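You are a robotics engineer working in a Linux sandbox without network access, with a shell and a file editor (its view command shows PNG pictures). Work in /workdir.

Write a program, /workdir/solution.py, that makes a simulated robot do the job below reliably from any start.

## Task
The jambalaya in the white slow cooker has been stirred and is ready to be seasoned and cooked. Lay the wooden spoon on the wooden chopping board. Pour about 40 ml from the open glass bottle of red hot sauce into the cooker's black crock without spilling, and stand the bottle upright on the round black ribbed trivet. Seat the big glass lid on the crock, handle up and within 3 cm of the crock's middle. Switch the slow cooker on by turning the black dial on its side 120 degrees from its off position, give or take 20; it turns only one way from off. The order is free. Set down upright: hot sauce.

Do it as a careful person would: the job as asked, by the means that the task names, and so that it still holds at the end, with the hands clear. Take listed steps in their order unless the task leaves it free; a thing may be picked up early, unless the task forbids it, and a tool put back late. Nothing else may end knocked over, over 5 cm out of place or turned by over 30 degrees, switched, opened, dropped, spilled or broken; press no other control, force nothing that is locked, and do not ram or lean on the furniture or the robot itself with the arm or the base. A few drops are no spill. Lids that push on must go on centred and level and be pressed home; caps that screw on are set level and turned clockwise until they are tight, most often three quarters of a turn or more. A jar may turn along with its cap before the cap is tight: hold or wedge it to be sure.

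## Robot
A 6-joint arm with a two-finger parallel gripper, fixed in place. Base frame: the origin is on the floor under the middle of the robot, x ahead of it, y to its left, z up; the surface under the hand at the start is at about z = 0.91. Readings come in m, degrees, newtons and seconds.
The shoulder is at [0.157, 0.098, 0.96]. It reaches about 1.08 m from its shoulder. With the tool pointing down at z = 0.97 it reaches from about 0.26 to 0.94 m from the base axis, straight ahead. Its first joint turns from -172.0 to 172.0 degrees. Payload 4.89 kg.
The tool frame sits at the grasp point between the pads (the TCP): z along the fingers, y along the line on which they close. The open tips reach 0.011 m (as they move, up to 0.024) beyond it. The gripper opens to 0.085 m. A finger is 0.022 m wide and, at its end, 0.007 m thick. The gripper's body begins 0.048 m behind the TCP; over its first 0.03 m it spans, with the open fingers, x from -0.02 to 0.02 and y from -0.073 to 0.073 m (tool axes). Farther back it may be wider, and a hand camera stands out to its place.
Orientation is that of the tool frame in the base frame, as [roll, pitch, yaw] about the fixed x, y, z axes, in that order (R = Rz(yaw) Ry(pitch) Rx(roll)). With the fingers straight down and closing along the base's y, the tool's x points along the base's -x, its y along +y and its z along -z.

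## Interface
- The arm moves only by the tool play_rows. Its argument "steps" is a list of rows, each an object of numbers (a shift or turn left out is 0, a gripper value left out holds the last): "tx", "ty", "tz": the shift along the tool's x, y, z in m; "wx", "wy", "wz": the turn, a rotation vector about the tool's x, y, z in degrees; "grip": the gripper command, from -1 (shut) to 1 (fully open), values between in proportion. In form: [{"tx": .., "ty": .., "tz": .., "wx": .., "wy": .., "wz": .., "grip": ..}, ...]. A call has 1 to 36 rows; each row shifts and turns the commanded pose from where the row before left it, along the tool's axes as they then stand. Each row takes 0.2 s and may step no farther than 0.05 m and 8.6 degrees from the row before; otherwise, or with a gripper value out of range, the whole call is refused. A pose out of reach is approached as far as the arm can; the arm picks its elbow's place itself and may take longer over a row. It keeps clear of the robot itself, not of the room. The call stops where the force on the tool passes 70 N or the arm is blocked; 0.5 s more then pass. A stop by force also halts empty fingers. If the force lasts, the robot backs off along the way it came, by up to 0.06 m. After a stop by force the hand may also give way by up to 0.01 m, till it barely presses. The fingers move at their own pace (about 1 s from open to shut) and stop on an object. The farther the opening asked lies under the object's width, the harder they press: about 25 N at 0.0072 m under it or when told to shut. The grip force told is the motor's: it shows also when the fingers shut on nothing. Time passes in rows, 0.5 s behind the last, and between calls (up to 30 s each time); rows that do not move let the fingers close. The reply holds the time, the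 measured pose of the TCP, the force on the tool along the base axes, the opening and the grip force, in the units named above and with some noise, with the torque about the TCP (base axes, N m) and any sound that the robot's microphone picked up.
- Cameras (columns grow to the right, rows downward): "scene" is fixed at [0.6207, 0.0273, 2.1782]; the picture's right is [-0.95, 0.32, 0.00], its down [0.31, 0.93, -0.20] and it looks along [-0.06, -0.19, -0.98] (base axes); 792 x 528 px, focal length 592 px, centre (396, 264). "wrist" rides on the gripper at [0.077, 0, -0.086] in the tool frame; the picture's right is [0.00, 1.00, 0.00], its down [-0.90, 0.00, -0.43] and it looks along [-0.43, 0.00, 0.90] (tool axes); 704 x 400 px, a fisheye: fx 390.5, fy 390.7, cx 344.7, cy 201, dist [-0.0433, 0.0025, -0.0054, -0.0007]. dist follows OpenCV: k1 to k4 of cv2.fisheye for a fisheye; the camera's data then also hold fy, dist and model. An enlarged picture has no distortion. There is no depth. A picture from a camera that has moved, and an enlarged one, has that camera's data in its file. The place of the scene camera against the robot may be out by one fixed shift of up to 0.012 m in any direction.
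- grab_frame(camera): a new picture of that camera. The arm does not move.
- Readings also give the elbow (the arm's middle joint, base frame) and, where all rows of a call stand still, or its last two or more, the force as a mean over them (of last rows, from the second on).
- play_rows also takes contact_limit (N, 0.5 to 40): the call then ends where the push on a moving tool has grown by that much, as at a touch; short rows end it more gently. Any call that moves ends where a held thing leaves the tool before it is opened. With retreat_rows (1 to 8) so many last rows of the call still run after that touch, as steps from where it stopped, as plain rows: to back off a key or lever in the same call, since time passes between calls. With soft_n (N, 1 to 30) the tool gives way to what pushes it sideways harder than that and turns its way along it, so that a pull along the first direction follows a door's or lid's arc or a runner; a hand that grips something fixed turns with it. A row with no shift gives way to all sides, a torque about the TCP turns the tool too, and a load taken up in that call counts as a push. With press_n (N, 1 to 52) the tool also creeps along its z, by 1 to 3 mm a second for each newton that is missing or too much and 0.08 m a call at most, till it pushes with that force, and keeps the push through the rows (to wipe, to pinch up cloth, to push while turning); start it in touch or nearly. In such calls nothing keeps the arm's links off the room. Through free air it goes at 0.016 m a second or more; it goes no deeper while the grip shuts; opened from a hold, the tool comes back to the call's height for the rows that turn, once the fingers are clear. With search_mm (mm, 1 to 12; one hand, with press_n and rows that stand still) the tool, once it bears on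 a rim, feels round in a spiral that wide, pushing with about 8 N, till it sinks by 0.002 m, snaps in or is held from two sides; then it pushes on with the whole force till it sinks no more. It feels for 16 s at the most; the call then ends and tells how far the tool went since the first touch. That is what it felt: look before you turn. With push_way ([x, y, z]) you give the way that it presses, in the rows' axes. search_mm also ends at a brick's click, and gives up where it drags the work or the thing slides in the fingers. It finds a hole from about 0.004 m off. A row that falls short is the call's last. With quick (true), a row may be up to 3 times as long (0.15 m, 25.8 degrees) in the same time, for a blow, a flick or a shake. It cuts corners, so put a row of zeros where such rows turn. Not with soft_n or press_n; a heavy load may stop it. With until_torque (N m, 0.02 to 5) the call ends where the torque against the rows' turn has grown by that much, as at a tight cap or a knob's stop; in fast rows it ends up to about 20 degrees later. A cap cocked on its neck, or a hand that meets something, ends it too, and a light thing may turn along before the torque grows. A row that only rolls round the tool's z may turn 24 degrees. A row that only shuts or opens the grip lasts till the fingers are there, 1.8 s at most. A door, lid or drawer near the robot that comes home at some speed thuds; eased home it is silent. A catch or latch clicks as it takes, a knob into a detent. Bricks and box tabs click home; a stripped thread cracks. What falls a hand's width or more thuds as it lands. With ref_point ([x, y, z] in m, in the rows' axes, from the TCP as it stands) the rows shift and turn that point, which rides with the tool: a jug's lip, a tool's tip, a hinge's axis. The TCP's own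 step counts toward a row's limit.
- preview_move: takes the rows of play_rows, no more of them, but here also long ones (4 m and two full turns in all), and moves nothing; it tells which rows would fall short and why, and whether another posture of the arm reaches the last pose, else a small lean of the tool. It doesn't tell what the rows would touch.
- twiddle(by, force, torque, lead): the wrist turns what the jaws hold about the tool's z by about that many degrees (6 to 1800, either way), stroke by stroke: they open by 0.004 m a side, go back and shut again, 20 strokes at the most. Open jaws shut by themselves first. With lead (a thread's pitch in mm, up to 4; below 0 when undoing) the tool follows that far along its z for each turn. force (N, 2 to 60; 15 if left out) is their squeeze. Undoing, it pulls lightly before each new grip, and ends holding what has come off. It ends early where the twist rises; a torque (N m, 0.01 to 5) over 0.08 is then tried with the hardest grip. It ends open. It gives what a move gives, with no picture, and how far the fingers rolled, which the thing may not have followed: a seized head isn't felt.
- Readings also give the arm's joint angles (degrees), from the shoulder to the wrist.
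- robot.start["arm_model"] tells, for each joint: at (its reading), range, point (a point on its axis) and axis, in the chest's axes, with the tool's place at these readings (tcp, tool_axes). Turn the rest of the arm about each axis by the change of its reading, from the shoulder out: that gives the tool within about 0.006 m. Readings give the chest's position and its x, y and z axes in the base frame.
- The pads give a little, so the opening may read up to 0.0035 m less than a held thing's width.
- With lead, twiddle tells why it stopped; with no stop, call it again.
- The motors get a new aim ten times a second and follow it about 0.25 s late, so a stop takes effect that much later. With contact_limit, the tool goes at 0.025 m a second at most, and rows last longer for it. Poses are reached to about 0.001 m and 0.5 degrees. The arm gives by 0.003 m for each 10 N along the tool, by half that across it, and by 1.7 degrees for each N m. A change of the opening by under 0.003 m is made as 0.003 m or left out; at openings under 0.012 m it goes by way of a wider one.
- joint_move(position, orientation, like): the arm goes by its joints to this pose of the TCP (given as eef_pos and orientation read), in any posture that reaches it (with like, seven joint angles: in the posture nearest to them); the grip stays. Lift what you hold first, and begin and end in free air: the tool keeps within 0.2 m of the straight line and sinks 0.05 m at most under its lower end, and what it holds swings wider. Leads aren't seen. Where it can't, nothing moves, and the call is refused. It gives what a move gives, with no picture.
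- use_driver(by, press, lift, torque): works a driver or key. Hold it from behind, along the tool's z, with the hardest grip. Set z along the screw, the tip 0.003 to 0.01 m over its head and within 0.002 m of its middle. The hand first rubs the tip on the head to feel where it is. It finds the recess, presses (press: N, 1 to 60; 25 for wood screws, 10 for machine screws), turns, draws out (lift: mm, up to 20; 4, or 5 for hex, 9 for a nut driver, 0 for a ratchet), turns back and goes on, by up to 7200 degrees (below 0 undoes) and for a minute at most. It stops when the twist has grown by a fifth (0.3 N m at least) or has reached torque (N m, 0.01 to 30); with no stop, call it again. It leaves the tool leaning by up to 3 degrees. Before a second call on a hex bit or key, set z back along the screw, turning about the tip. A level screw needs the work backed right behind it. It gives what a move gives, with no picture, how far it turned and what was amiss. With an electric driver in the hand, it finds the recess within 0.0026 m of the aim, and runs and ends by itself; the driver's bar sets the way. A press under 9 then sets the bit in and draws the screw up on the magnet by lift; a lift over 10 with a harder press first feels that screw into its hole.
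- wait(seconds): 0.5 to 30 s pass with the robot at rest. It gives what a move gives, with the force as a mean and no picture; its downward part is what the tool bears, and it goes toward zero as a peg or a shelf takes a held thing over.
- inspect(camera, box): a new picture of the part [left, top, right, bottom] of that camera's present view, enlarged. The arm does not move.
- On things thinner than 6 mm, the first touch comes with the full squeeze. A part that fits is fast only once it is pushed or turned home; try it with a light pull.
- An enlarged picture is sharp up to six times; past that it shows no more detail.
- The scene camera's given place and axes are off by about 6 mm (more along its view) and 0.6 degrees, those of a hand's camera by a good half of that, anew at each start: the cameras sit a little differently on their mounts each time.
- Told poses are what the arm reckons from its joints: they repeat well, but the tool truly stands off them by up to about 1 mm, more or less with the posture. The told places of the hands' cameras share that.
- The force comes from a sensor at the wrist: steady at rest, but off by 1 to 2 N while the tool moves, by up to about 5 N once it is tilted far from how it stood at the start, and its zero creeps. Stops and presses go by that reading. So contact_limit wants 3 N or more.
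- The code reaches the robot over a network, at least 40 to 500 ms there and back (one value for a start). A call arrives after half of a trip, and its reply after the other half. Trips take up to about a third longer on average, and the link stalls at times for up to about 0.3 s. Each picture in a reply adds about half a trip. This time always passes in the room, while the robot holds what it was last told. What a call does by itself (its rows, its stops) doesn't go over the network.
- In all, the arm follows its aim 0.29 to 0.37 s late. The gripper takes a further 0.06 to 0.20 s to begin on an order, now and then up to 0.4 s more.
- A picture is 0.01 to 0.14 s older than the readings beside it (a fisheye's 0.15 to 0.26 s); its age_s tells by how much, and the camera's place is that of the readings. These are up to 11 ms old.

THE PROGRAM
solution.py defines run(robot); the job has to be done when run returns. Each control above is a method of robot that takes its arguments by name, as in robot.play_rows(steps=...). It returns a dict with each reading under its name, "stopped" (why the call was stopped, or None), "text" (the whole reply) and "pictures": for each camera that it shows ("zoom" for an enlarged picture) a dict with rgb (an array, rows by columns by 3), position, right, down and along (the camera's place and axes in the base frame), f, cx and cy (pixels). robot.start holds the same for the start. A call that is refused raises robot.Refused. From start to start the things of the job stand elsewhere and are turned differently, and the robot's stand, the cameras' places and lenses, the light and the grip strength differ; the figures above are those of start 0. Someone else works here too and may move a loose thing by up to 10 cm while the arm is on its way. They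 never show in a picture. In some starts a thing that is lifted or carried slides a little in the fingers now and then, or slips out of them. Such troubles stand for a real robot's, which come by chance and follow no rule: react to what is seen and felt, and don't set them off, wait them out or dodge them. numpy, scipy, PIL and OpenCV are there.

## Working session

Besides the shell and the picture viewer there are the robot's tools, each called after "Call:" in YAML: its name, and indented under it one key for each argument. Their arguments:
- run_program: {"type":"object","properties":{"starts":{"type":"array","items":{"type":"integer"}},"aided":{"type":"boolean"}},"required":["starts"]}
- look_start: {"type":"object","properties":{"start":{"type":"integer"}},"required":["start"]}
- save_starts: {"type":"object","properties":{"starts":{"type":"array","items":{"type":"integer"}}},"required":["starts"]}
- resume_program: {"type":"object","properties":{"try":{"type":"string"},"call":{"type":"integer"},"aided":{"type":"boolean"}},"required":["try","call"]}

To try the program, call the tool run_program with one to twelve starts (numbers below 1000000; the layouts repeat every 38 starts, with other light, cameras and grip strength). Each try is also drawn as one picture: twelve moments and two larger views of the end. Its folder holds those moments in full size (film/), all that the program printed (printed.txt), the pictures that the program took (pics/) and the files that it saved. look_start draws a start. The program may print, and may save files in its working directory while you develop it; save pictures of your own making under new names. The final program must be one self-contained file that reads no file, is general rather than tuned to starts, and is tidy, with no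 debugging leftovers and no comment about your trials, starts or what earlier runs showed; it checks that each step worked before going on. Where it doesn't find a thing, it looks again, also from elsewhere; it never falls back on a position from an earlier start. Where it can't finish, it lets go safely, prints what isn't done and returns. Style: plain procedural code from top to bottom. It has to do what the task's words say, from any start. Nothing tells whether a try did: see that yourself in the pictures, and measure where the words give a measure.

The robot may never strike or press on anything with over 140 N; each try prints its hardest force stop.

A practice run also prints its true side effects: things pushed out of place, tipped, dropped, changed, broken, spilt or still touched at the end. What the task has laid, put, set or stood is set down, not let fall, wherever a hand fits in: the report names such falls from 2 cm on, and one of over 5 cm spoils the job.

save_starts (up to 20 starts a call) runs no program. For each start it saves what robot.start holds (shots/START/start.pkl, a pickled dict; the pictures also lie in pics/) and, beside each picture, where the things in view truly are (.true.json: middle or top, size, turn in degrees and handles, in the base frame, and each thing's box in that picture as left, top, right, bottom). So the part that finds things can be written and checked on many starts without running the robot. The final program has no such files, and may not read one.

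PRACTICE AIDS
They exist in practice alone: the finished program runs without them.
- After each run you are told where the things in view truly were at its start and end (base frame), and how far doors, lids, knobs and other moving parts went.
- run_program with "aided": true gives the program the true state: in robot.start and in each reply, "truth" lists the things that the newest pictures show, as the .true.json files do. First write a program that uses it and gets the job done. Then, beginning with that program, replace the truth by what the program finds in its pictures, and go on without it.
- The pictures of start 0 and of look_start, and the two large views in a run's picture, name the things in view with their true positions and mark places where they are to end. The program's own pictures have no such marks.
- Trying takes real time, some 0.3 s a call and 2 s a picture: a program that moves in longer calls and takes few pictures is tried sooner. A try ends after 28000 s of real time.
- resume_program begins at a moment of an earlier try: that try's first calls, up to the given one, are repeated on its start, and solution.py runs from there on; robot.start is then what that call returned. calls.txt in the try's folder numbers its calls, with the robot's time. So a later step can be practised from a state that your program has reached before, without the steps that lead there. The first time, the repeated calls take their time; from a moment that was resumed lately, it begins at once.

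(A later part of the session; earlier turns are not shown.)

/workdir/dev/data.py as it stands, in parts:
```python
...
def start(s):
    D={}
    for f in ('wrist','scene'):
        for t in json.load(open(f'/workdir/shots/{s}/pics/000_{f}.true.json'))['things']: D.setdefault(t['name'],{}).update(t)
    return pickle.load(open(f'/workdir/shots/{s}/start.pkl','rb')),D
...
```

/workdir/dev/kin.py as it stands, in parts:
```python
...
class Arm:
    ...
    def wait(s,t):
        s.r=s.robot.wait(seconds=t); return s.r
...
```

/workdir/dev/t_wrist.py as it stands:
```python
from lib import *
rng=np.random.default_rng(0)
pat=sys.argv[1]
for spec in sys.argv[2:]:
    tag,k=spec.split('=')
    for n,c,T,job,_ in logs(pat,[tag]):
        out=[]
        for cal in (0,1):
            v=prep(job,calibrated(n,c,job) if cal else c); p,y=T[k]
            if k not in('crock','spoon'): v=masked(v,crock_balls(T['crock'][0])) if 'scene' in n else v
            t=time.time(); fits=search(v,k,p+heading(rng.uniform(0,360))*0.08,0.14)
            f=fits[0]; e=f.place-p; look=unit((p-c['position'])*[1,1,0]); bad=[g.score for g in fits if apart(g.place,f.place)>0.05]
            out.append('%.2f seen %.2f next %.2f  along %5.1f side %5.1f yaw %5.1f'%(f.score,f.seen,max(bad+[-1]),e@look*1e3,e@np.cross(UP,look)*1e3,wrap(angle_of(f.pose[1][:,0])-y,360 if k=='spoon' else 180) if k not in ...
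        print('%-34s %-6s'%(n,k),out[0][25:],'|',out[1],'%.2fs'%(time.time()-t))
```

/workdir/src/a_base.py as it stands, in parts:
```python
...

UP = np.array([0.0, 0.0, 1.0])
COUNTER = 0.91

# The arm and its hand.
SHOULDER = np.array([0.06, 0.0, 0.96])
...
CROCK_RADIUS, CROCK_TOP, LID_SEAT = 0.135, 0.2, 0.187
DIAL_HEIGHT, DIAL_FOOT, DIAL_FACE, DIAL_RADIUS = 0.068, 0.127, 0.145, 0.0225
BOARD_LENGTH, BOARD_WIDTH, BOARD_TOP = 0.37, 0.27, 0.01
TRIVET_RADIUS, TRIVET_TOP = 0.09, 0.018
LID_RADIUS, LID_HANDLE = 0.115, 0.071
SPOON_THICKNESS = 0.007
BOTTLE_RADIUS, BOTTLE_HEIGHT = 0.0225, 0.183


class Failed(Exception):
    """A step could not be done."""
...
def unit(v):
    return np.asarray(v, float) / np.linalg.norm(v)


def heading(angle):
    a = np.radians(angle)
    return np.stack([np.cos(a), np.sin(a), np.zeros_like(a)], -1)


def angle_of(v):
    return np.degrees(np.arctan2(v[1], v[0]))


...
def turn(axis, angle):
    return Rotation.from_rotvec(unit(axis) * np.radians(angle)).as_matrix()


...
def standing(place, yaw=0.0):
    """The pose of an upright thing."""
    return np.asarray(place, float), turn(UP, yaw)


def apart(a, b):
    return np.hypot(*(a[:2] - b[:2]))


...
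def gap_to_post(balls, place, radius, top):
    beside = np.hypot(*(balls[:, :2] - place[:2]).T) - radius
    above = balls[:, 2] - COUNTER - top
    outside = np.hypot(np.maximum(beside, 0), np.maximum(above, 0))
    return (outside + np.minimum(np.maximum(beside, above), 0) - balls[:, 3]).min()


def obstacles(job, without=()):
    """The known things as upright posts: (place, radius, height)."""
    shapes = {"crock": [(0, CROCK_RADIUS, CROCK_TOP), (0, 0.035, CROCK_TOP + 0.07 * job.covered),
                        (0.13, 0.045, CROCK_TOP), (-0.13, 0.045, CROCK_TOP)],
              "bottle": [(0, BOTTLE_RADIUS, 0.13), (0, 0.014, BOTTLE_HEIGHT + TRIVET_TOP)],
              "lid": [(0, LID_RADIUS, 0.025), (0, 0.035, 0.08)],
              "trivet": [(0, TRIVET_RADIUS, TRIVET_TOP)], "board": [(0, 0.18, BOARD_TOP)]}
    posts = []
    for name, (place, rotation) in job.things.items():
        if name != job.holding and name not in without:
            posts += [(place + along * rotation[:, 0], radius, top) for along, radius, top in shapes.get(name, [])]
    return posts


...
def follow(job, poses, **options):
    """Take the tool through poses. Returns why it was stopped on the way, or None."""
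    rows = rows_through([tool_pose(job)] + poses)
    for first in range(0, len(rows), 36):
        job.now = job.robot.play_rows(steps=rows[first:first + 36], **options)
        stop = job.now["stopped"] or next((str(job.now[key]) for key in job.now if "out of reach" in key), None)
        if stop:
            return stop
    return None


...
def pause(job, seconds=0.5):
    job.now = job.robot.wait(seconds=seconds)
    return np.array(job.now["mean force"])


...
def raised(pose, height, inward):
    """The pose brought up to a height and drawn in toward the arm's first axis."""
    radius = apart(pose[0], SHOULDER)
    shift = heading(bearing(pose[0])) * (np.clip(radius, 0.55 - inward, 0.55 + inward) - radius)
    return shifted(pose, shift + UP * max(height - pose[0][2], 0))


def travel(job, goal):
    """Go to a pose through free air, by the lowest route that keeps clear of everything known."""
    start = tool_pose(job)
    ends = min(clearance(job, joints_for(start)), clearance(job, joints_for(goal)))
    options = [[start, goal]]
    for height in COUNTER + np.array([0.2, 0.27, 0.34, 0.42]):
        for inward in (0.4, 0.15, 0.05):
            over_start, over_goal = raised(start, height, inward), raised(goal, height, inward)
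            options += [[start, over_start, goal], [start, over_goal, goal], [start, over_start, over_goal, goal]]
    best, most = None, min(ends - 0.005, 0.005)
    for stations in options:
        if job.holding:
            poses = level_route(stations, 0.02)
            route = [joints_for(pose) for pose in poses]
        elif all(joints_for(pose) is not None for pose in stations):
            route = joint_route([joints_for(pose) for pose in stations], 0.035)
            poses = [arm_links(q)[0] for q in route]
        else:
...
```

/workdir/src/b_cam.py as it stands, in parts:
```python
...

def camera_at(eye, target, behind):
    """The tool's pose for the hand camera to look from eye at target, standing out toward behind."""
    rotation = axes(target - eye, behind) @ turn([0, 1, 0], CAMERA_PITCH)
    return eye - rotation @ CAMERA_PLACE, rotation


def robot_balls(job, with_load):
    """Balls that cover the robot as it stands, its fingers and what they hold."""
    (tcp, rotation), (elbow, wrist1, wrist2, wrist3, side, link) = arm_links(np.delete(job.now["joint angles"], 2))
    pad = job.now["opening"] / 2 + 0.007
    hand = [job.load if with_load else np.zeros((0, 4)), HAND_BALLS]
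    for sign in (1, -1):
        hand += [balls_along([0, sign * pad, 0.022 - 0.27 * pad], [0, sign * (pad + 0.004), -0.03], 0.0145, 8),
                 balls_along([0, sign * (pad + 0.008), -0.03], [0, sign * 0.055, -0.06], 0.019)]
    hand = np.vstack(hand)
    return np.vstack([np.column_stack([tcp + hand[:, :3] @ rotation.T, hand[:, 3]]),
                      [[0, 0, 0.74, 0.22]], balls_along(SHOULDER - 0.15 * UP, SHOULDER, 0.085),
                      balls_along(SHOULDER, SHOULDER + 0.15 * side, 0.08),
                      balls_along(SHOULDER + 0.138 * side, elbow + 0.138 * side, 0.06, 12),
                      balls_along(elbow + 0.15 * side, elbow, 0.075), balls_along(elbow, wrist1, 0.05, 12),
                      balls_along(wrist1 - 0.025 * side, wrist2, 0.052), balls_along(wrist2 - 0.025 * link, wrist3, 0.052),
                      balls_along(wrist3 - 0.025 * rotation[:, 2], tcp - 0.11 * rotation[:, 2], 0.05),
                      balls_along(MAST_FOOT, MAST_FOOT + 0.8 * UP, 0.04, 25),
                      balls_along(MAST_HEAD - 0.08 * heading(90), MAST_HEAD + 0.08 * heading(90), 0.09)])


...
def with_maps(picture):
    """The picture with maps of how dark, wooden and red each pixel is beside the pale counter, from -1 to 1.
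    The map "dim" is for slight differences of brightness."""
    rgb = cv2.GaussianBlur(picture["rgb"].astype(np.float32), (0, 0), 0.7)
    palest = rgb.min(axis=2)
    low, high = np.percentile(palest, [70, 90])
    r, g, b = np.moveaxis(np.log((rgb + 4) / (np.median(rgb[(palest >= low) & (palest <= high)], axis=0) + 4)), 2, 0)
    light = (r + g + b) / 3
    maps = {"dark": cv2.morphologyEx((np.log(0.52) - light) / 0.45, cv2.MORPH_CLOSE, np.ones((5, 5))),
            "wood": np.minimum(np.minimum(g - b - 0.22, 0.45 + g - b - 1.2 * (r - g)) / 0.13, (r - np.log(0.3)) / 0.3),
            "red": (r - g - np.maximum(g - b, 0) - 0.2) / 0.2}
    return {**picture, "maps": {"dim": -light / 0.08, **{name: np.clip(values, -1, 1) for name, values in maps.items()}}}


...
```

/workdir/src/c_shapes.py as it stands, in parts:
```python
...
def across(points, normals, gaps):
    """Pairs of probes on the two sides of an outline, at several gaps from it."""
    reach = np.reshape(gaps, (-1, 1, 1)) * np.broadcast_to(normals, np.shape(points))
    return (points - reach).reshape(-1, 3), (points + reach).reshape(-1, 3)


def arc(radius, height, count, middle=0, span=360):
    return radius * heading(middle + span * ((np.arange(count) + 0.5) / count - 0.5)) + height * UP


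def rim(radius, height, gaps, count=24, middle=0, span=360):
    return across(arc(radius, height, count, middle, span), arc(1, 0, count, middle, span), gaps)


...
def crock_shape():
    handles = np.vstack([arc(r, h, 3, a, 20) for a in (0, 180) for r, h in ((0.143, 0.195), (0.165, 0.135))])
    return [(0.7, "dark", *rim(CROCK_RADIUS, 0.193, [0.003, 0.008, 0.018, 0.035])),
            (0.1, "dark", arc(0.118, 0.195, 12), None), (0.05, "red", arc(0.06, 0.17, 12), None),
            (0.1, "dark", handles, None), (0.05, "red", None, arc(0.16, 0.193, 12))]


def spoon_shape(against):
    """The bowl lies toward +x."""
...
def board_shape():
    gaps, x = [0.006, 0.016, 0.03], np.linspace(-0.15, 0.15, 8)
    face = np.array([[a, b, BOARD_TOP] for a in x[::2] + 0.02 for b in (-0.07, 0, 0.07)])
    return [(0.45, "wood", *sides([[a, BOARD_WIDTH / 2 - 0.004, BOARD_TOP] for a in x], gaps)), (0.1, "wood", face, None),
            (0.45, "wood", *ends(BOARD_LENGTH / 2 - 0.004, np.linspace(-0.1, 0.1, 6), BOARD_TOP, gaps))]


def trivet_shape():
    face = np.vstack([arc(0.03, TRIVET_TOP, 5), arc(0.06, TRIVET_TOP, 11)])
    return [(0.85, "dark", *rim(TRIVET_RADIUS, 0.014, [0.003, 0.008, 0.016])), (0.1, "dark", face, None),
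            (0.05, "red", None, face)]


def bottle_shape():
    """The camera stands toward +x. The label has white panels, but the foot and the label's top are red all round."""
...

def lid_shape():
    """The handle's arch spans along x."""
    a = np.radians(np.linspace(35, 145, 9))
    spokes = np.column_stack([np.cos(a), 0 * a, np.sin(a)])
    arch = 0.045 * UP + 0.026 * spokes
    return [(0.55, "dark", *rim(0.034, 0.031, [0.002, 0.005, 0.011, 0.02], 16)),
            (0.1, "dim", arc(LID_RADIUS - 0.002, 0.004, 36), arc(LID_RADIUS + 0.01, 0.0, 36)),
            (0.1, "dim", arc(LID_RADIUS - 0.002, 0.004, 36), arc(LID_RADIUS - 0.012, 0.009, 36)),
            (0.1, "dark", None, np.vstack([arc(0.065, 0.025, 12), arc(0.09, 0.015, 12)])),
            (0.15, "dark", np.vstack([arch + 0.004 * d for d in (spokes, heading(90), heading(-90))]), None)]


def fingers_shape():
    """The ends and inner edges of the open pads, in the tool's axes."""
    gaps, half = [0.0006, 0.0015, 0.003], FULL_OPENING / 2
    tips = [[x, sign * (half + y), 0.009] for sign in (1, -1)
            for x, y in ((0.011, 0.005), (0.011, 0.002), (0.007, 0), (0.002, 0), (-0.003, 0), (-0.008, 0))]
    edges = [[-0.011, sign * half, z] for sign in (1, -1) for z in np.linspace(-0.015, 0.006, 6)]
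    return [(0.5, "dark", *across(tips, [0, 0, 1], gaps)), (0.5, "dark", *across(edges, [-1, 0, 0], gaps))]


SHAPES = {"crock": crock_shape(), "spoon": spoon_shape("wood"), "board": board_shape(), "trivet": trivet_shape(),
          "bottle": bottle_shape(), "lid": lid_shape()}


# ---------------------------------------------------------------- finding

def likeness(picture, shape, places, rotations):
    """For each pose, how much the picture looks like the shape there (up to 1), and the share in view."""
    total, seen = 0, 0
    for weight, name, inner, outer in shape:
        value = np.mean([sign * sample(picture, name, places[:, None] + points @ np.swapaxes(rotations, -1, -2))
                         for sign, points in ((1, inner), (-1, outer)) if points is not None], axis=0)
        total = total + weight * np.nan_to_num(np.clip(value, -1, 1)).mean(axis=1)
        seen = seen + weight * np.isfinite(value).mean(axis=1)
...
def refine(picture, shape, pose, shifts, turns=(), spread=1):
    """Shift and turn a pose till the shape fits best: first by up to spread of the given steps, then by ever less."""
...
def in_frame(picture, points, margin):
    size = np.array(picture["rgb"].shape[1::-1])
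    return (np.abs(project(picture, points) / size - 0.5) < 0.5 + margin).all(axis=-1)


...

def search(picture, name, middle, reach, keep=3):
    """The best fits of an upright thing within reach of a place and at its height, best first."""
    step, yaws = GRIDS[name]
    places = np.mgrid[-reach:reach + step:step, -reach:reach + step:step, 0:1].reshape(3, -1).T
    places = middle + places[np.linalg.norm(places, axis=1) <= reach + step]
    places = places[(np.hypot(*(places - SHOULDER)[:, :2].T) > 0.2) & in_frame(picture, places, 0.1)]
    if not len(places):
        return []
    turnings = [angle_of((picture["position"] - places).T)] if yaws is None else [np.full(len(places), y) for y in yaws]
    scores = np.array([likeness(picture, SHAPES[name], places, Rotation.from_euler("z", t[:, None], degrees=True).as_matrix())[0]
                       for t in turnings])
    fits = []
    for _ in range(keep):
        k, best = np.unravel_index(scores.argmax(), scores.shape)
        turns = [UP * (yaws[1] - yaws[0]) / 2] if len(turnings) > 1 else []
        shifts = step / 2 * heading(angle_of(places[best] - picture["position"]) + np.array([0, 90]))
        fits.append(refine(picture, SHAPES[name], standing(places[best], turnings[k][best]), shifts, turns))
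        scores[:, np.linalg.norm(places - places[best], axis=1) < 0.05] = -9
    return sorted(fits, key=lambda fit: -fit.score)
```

```bash
cd /workdir && python - <<'E'
p='src/a_base.py'; s=open(p).read()
def rep(a,b):
    global s
    assert s.count(a)==1,(s.count(a),a); s=s.replace(a,b)
rep('''UP = np.array([0.0, 0.0, 1.0])
COUNTER = 0.91
''','''DOSE, DIAL_TURN = 40, 120
ATTEMPTS = 4

UP = np.array([0.0, 0.0, 1.0])
COUNTER = 0.91
''')
rep('''DIAL_HEIGHT, DIAL_FOOT, DIAL_FACE, DIAL_RADIUS = 0.068, 0.127, 0.145, 0.0225
''','''COOKER_RADIUS, DIAL_HEIGHT, DIAL_RADIUS = 0.127, 0.068, 0.0225
''')
rep('''LID_RADIUS, LID_HANDLE = 0.115, 0.071
SPOON_THICKNESS = 0.007
BOTTLE_RADIUS, BOTTLE_HEIGHT = 0.0225, 0.183
''','''LID_RADIUS = 0.115
BOTTLE_RADIUS, BOTTLE_HEIGHT = 0.0225, 0.183
BOTTLE_BORE = np.array([[0.004, 0.0205], [0.097, 0.0205], [0.133, 0.008], [BOTTLE_HEIGHT, 0.008]])  # height, radius
''')
rep('''    shapes = {"crock": [(0, CROCK_RADIUS, CROCK_TOP), (0, 0.035, CROCK_TOP + 0.07 * job.covered),
                        (0.13, 0.045, CROCK_TOP), (-0.13, 0.045, CROCK_TOP)],
              "bottle": [(0, BOTTLE_RADIUS, 0.13), (0, 0.014, BOTTLE_HEIGHT + TRIVET_TOP)],
              "lid": [(0, LID_RADIUS, 0.025), (0, 0.035, 0.08)],
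              "trivet": [(0, TRIVET_RADIUS, TRIVET_TOP)], "board": [(0, 0.18, BOARD_TOP)]}
    posts = []
    for name, (place, rotation) in job.things.items():
        if name != job.holding and name not in without:
            posts += [(place + along * rotation[:, 0], radius, top) for along, radius, top in shapes.get(name, [])]
    return posts
''','''    posts = {"crock": [(0, CROCK_RADIUS, CROCK_TOP), (0.13, 0.045, CROCK_TOP), (-0.13, 0.045, CROCK_TOP)],
             "bottle": [(0, BOTTLE_RADIUS, 0.12), (0, 0.014, BOTTLE_HEIGHT)],
             "lid": [(0, LID_RADIUS, 0.02), (0, 0.035, 0.08)],
             "trivet": [(0, TRIVET_RADIUS, TRIVET_TOP)], "board": [(0, 0.18, BOARD_TOP)]}
    return [(place + along * rotation[:, 0], radius, top) for name, (place, rotation) in job.things.items()
            if name != job.holding and name not in without for along, radius, top in posts.get(name, [])]
''')
rep("above = balls[:, 2] - COUNTER - top","above = balls[:, 2] - place[2] - top")
rep('''        stop = job.now["stopped"] or next((str(job.now[key]) for key in job.now if "out of reach" in key), None)
''','''        if job.holding and abs(job.now["opening"] - job.width) > 0.003:
            job.width = job.now["opening"]
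            raise Failed(f"the {job.holding} slipped")
        stop = job.now["stopped"] or next((str(job.now[key]) for key in job.now if "out of reach" in key), None)
''')
rep('''    job.now = job.robot.wait(seconds=seconds)
    return np.array(job.now["mean force"])
''','''    job.now = job.robot.wait(seconds=seconds)
''')
rep('''    """Go to a pose through free air, by the lowest route that keeps clear of everything known."""
''','''    """Go to a pose through free air, clear of everything known, and high above the counter if it is far."""
''')
rep('''    options = [[start, goal]]
    for height in COUNTER + np.array([0.2, 0.27, 0.34, 0.42]):
        for inward in (0.4, 0.15, 0.05):
            over_start, over_goal = raised(start, height, inward), raised(goal, height, inward)
            options += [[start, over_start, goal], [start, over_goal, goal], [start, over_start, over_goal, goal]]
''','''    options = [[start, raised(start, height, inward), raised(goal, height, inward), goal]
               for height in COUNTER + np.array([0.27, 0.34, 0.42]) for inward in (0.4, 0.15, 0.05)]
    options.insert(0 if apart(start[0], goal[0]) < 0.15 else len(options), [start, goal])
''')
open(p,'w').write(s)

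p='src/c_shapes.py'; s=open(p).read()
rep("[0.003, 0.008, 0.018, 0.035]","[0.0015, 0.004, 0.009, 0.018, 0.035]")
old=s[s.index('def lid_shape'):s.index('def fingers_shape')]
rep(old,'''def lid_shape():
    """The dark plate under the handle, and the faint rim."""
    rim_points = arc(LID_RADIUS - 0.002, 0.004, 36)
    return [(0.6, "dark", *rim(0.034, 0.031, [0.002, 0.005, 0.011, 0.02], 16)),
            (0.15, "dim", rim_points, arc(LID_RADIUS + 0.01, 0.0, 36)),
            (0.15, "dim", rim_points, arc(LID_RADIUS - 0.012, 0.009, 36)),
            (0.1, "dark", None, np.vstack([arc(0.065, 0.025, 12), arc(0.09, 0.015, 12)]))]


def seated_lid_shape():
    """On the black crock, the lid's steel rim is a bright ring."""
    ring = arc(0.112, 0.006, 36)
    return [(0.25, "shade", arc(0.112 + gap, 0.006, 36), ring) for gap in (-0.011, -0.006, 0.006, 0.011)]


def handle_shape():
    """The lid's handle is an arch that spans along x."""
    spokes = heading(np.linspace(15, 165, 25))[:, [0, 2, 1]]
    arch = 0.045 * UP + 0.026 * spokes
    return [(1.0, "dark", np.vstack([arch + 0.003 * way for way in (spokes, -spokes, heading(90), heading(-90))]), None)]


def dial_shape():
    """In the dial's axes: z points out of the cooker and x up. A dark display lies just below the dial."""
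    return [(0.8, "shade", *rim(DIAL_RADIUS + 0.0015, 0.005, [0.001, 0.003, 0.006, 0.012], 24, 0, 260)),
            (0.2, "dark", arc(0.012, 0.015, 10), None)]


def wet_foot_shape():
    """The end of the sauce in a tipped bottle, between the directions x and y."""
    return [(1.0, "red", *across(arc(0.0205, 0.004, 9, 40, 50), -UP, [0.0007, 0.002, 0.004, 0.008]))]


''')
rep('''SHAPES = {"crock": crock_shape(), "spoon": spoon_shape("wood"), "board": board_shape(), "trivet": trivet_shape(),
          "bottle": bottle_shape(), "lid": lid_shape()}
''','''def shape_of(name, place):
    on_crock = place[2] > COUNTER + CROCK_TOP / 2
    if name == "spoon":
        return spoon_shape("wood" if on_crock else "dim")
    if name == "lid":
        return seated_lid_shape() if on_crock else lid_shape()
    return {"crock": crock_shape, "board": board_shape, "trivet": trivet_shape, "bottle": bottle_shape}[name]()
''')
old=s[s.index('GRIDS = '):]
rep(old,'''def search(picture, name, middle, reach, keep=3):
    """The best fits of an upright thing within reach of a place and at its height, best first."""
    step, yaws = {"crock": (0.025, range(0, 180, 30)), "spoon": (0.012, range(0, 360, 8)),
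                  "board": (0.035, range(0, 180, 20)), "trivet": (0.02, None), "bottle": (0.01, None),
                  "lid": (0.007, None)}[name]
    shape = shape_of(name, middle)
    places = np.mgrid[-reach:reach + step:step, -reach:reach + step:step, 0:1].reshape(3, -1).T
    places = middle + places[np.linalg.norm(places, axis=1) <= reach + step]
    places = places[(np.hypot(*(places - SHOULDER)[:, :2].T) > 0.2) & in_frame(picture, places, 0.1)]
    if not len(places):
        return []
    facing = angle_of((picture["position"] - places).T)
    turnings = [np.full(len(places), yaw) for yaw in yaws] if yaws else [facing]
    scores = np.array([likeness(picture, shape, places, turned_about(UP, turning))[0] for turning in turnings])
    fits = []
    for _ in range(keep):
        k, best = np.unravel_index(scores.argmax(), scores.shape)
        shifts = step / 2 * heading(facing[best] + np.array([0, 90]))
        turns = [UP * yaws.step / 2] if yaws else []
        fits.append(refine(picture, shape, standing(places[best], turnings[k][best]), shifts, turns))
        scores[:, np.linalg.norm(places - places[best], axis=1) < 0.05] = -9
    return sorted(fits, key=lambda fit: -fit.score)
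'''.replace('turned_about(UP, turning)','turn(UP, turning)'))
open(p,'w').write(s)

p='src/a_base.py'; s=open(p).read()
rep("    return Rotation.from_rotvec(unit(axis) * np.radians(angle)).as_matrix()","    return Rotation.from_rotvec(np.multiply.outer(angle, unit(axis)), degrees=True).as_matrix()")
open(p,'w').write(s)

p='src/b_cam.py'; s=open(p).read()
rep('''    The map "dim" is for slight differences of brightness."""''','''    The maps "shade" and "dim" are for great and slight differences of brightness between two places."""''')
rep('''    return {**picture, "maps": {"dim": -light / 0.08, **{name: np.clip(values, -1, 1) for name, values in maps.items()}}}''',
'''    maps = {name: np.clip(values, -1, 1) for name, values in maps.items()}
    return {**picture, "maps": {**maps, "shade": -light / 0.4, "dim": -light / 0.08, "tint": r - (g + b) / 2}}''')
old=s[s.index('def camera_at'):s.index('def robot_balls')]
rep(old,'')
open(p,'w').write(s)
E
cd dev && python t_wrist.py 'runs/014*' crock=crock spoonlaid=spoon spoonlaid=board lid:=lid lidpre=lid lidput=lid lidover=crock bottleput=bottle
```

```text
014_start1/2:crock:wrist           crock    along  -3.5 side  -3.0 yaw  -0.4 | 0.66 seen 0.93 next -1.00  along   2.0 side  -0.3 yaw  -0.5 0.08s
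014_start2/2:crock:wrist           crock    along   1.1 side  -4.3 yaw  -0.9 | 0.69 seen 0.94 next -1.00  along  -1.4 side  -2.1 yaw  -4.9 0.08s
014_start22/2:crock:wrist          crock    along  -2.4 side  -4.0 yaw  -8.7 | 0.68 seen 0.94 next -1.00  along  -0.5 side  -0.3 yaw  -9.4 0.09s
014_start5/2:crock:wrist           crock    along   1.6 side  -3.8 yaw  -5.7 | 0.63 seen 0.91 next -1.00  along   3.4 side  -0.6 yaw -12.7 0.08s
014_start1/7:spoonlaid:wrist       spoon   along  -8.6 side  -2.9 yaw   0.6 | 0.79 seen 1.00 next 0.47  along  -3.8 side   0.0 yaw   0.6 0.61s
014_start2/7:spoonlaid:wrist       spoon   along  -2.2 side  -3.3 yaw   0.2 | 0.76 seen 1.00 next 0.44  along  -4.4 side  -1.7 yaw   0.4 0.58s
014_start22/7:spoonlaid:wrist      spoon   along  -7.1 side  -4.3 yaw   0.0 | 0.73 seen 1.00 next 0.46  along  12.2 side  -0.4 yaw   0.0 0.61s
014_start5/7:spoonlaid:wrist       spoon   along   5.1 side  -3.8 yaw   0.4 | 0.54 seen 0.95 next 0.46  along  25.9 side  -1.3 yaw -171.5 0.50s
014_start1/7:spoonlaid:wrist       board   along  -4.6 side  -0.6 yaw   7.4 | 0.62 seen 0.64 next 0.37  along  -6.8 side   6.3 yaw   3.0 0.05s
014_start2/7:spoonlaid:wrist       board   along  -6.1 side   2.3 yaw   3.0 | 0.61 seen 0.63 next 0.35  along  -9.6 side   5.0 yaw   2.8 0.05s
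014_start22/7:spoonlaid:wrist      board   along  -7.6 side   2.2 yaw   2.7 | 0.61 seen 0.64 next 0.36  along  -7.2 side   7.1 yaw   3.1 0.06s
014_start5/7:spoonlaid:wrist       board   along  -9.8 side   4.8 yaw   2.8 | 0.60 seen 0.63 next 0.37  along  -4.9 side  -8.0 yaw   3.6 0.05s
014_start1/24:lid:wrist            lid     along   0.3 side  -2.1 yaw  24.4 | 0.73 seen 1.00 next 0.23  along   0.3 side   0.5 yaw  25.7 0.12s
014_start2/24:lid:wrist            lid     along  -0.3 side  -0.1 yaw   7.2 | 0.68 seen 1.00 next 0.17  along  -3.7 side   1.3 yaw   9.0 0.07s
014_start22/24:lid:wrist           lid     along  -0.8 side  -1.2 yaw  81.6 | 0.64 seen 1.00 next 0.17  along  -0.0 side  -4.4 yaw  77.4 0.07s
014_start5/24:lid:wrist            lid     along  -1.0 side  -4.2 yaw  18.2 | 0.76 seen 1.00 next 0.17  along   1.2 side   1.3 yaw  19.3 0.07s
014_start1/25:lidpre:wrist         lid     along  -3.8 side  -0.7 yaw  -1.4 | 0.61 seen 0.91 next 0.24  along  -2.3 side   0.9 yaw   1.1 0.07s
014_start2/25:lidpre:wrist         lid     along  -0.2 side  -1.6 yaw   0.3 | 0.60 seen 0.91 next 0.21  along  -5.4 side   0.7 yaw   0.7 0.07s
014_start22/25:lidpre:wrist        lid     along  -5.5 side  -5.1 yaw  -3.4 | 0.65 seen 0.91 next 0.22  along  -3.0 side  -1.2 yaw  -2.8 0.07s
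014_start5/25:lidpre:wrist         lid     along  -5.0 side  -3.0 yaw  -1.9 | 0.63 seen 0.91 next 0.16  along  -1.4 side   0.9 yaw  -1.7 0.09s
014_start1/28:lidput:wrist         lid     along   1.5 side  -2.1 yaw  -0.5 | 0.97 seen 1.00 next 0.18  along   4.2 side   0.3 yaw  -1.8 0.07s
014_start2/28:lidput:wrist         lid     along   3.6 side  -3.2 yaw  -0.4 | 0.96 seen 1.00 next 0.21  along   0.7 side  -1.3 yaw  -1.1 0.11s
014_start22/28:lidput:wrist        lid     along   1.1 side  -4.2 yaw  -1.3 | 0.97 seen 1.00 next 0.16  along   2.8 side  -0.7 yaw  -2.1 0.08s
014_start5/28:lidput:wrist         lid     along   2.5 side  -2.8 yaw  -0.6 | 0.97 seen 1.00 next 0.15  along   6.0 side   0.7 yaw  -0.2 0.07s
014_start1/27:lidover:wrist        crock   along   2.4 side   1.3 yaw  46.9 | 0.30 seen 0.24 next 0.18  along  -1.8 side  -2.1 yaw -72.7 0.06s
014_start2/27:lidover:wrist        crock   along   5.5 side  -7.7 yaw -49.5 | 0.34 seen 0.29 next 0.20  along   6.4 side  -0.3 yaw   9.7 0.06s
014_start22/27:lidover:wrist       crock   along  -4.6 side  -1.6 yaw   5.5 | 0.34 seen 0.29 next 0.16  along   2.8 side   0.7 yaw  79.0 0.08s
014_start5/27:lidover:wrist        crock   along  -8.1 side   2.8 yaw -60.7 | 0.36 seen 0.27 next 0.18  along   1.1 side  -0.7 yaw  45.8 0.07s
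014_start1/23:bottleput:wrist      bottle  along -99.0 side   7.8 yaw   0.0 | 0.20 seen 1.00 next 0.15  along  34.7 side  -2.5 yaw   0.0 0.04s
014_start2/23:bottleput:wrist      bottle  along   1.9 side  -2.1 yaw   0.0 | 0.60 seen 1.00 next 0.35  along  -3.3 side  -0.3 yaw   0.0 0.05s
014_start22/23:bottleput:wrist     bottle  along  -4.5 side  -4.7 yaw   0.0 | 0.65 seen 1.00 next 0.29  along   1.4 side  -1.1 yaw   0.0 0.05s
014_start5/23:bottleput:wrist      bottle  along  -2.3 side  -4.7 yaw   0.0 | 0.59 seen 1.00 next 0.40  along   3.4 side  -0.6 yaw   0.0 0.03s
```

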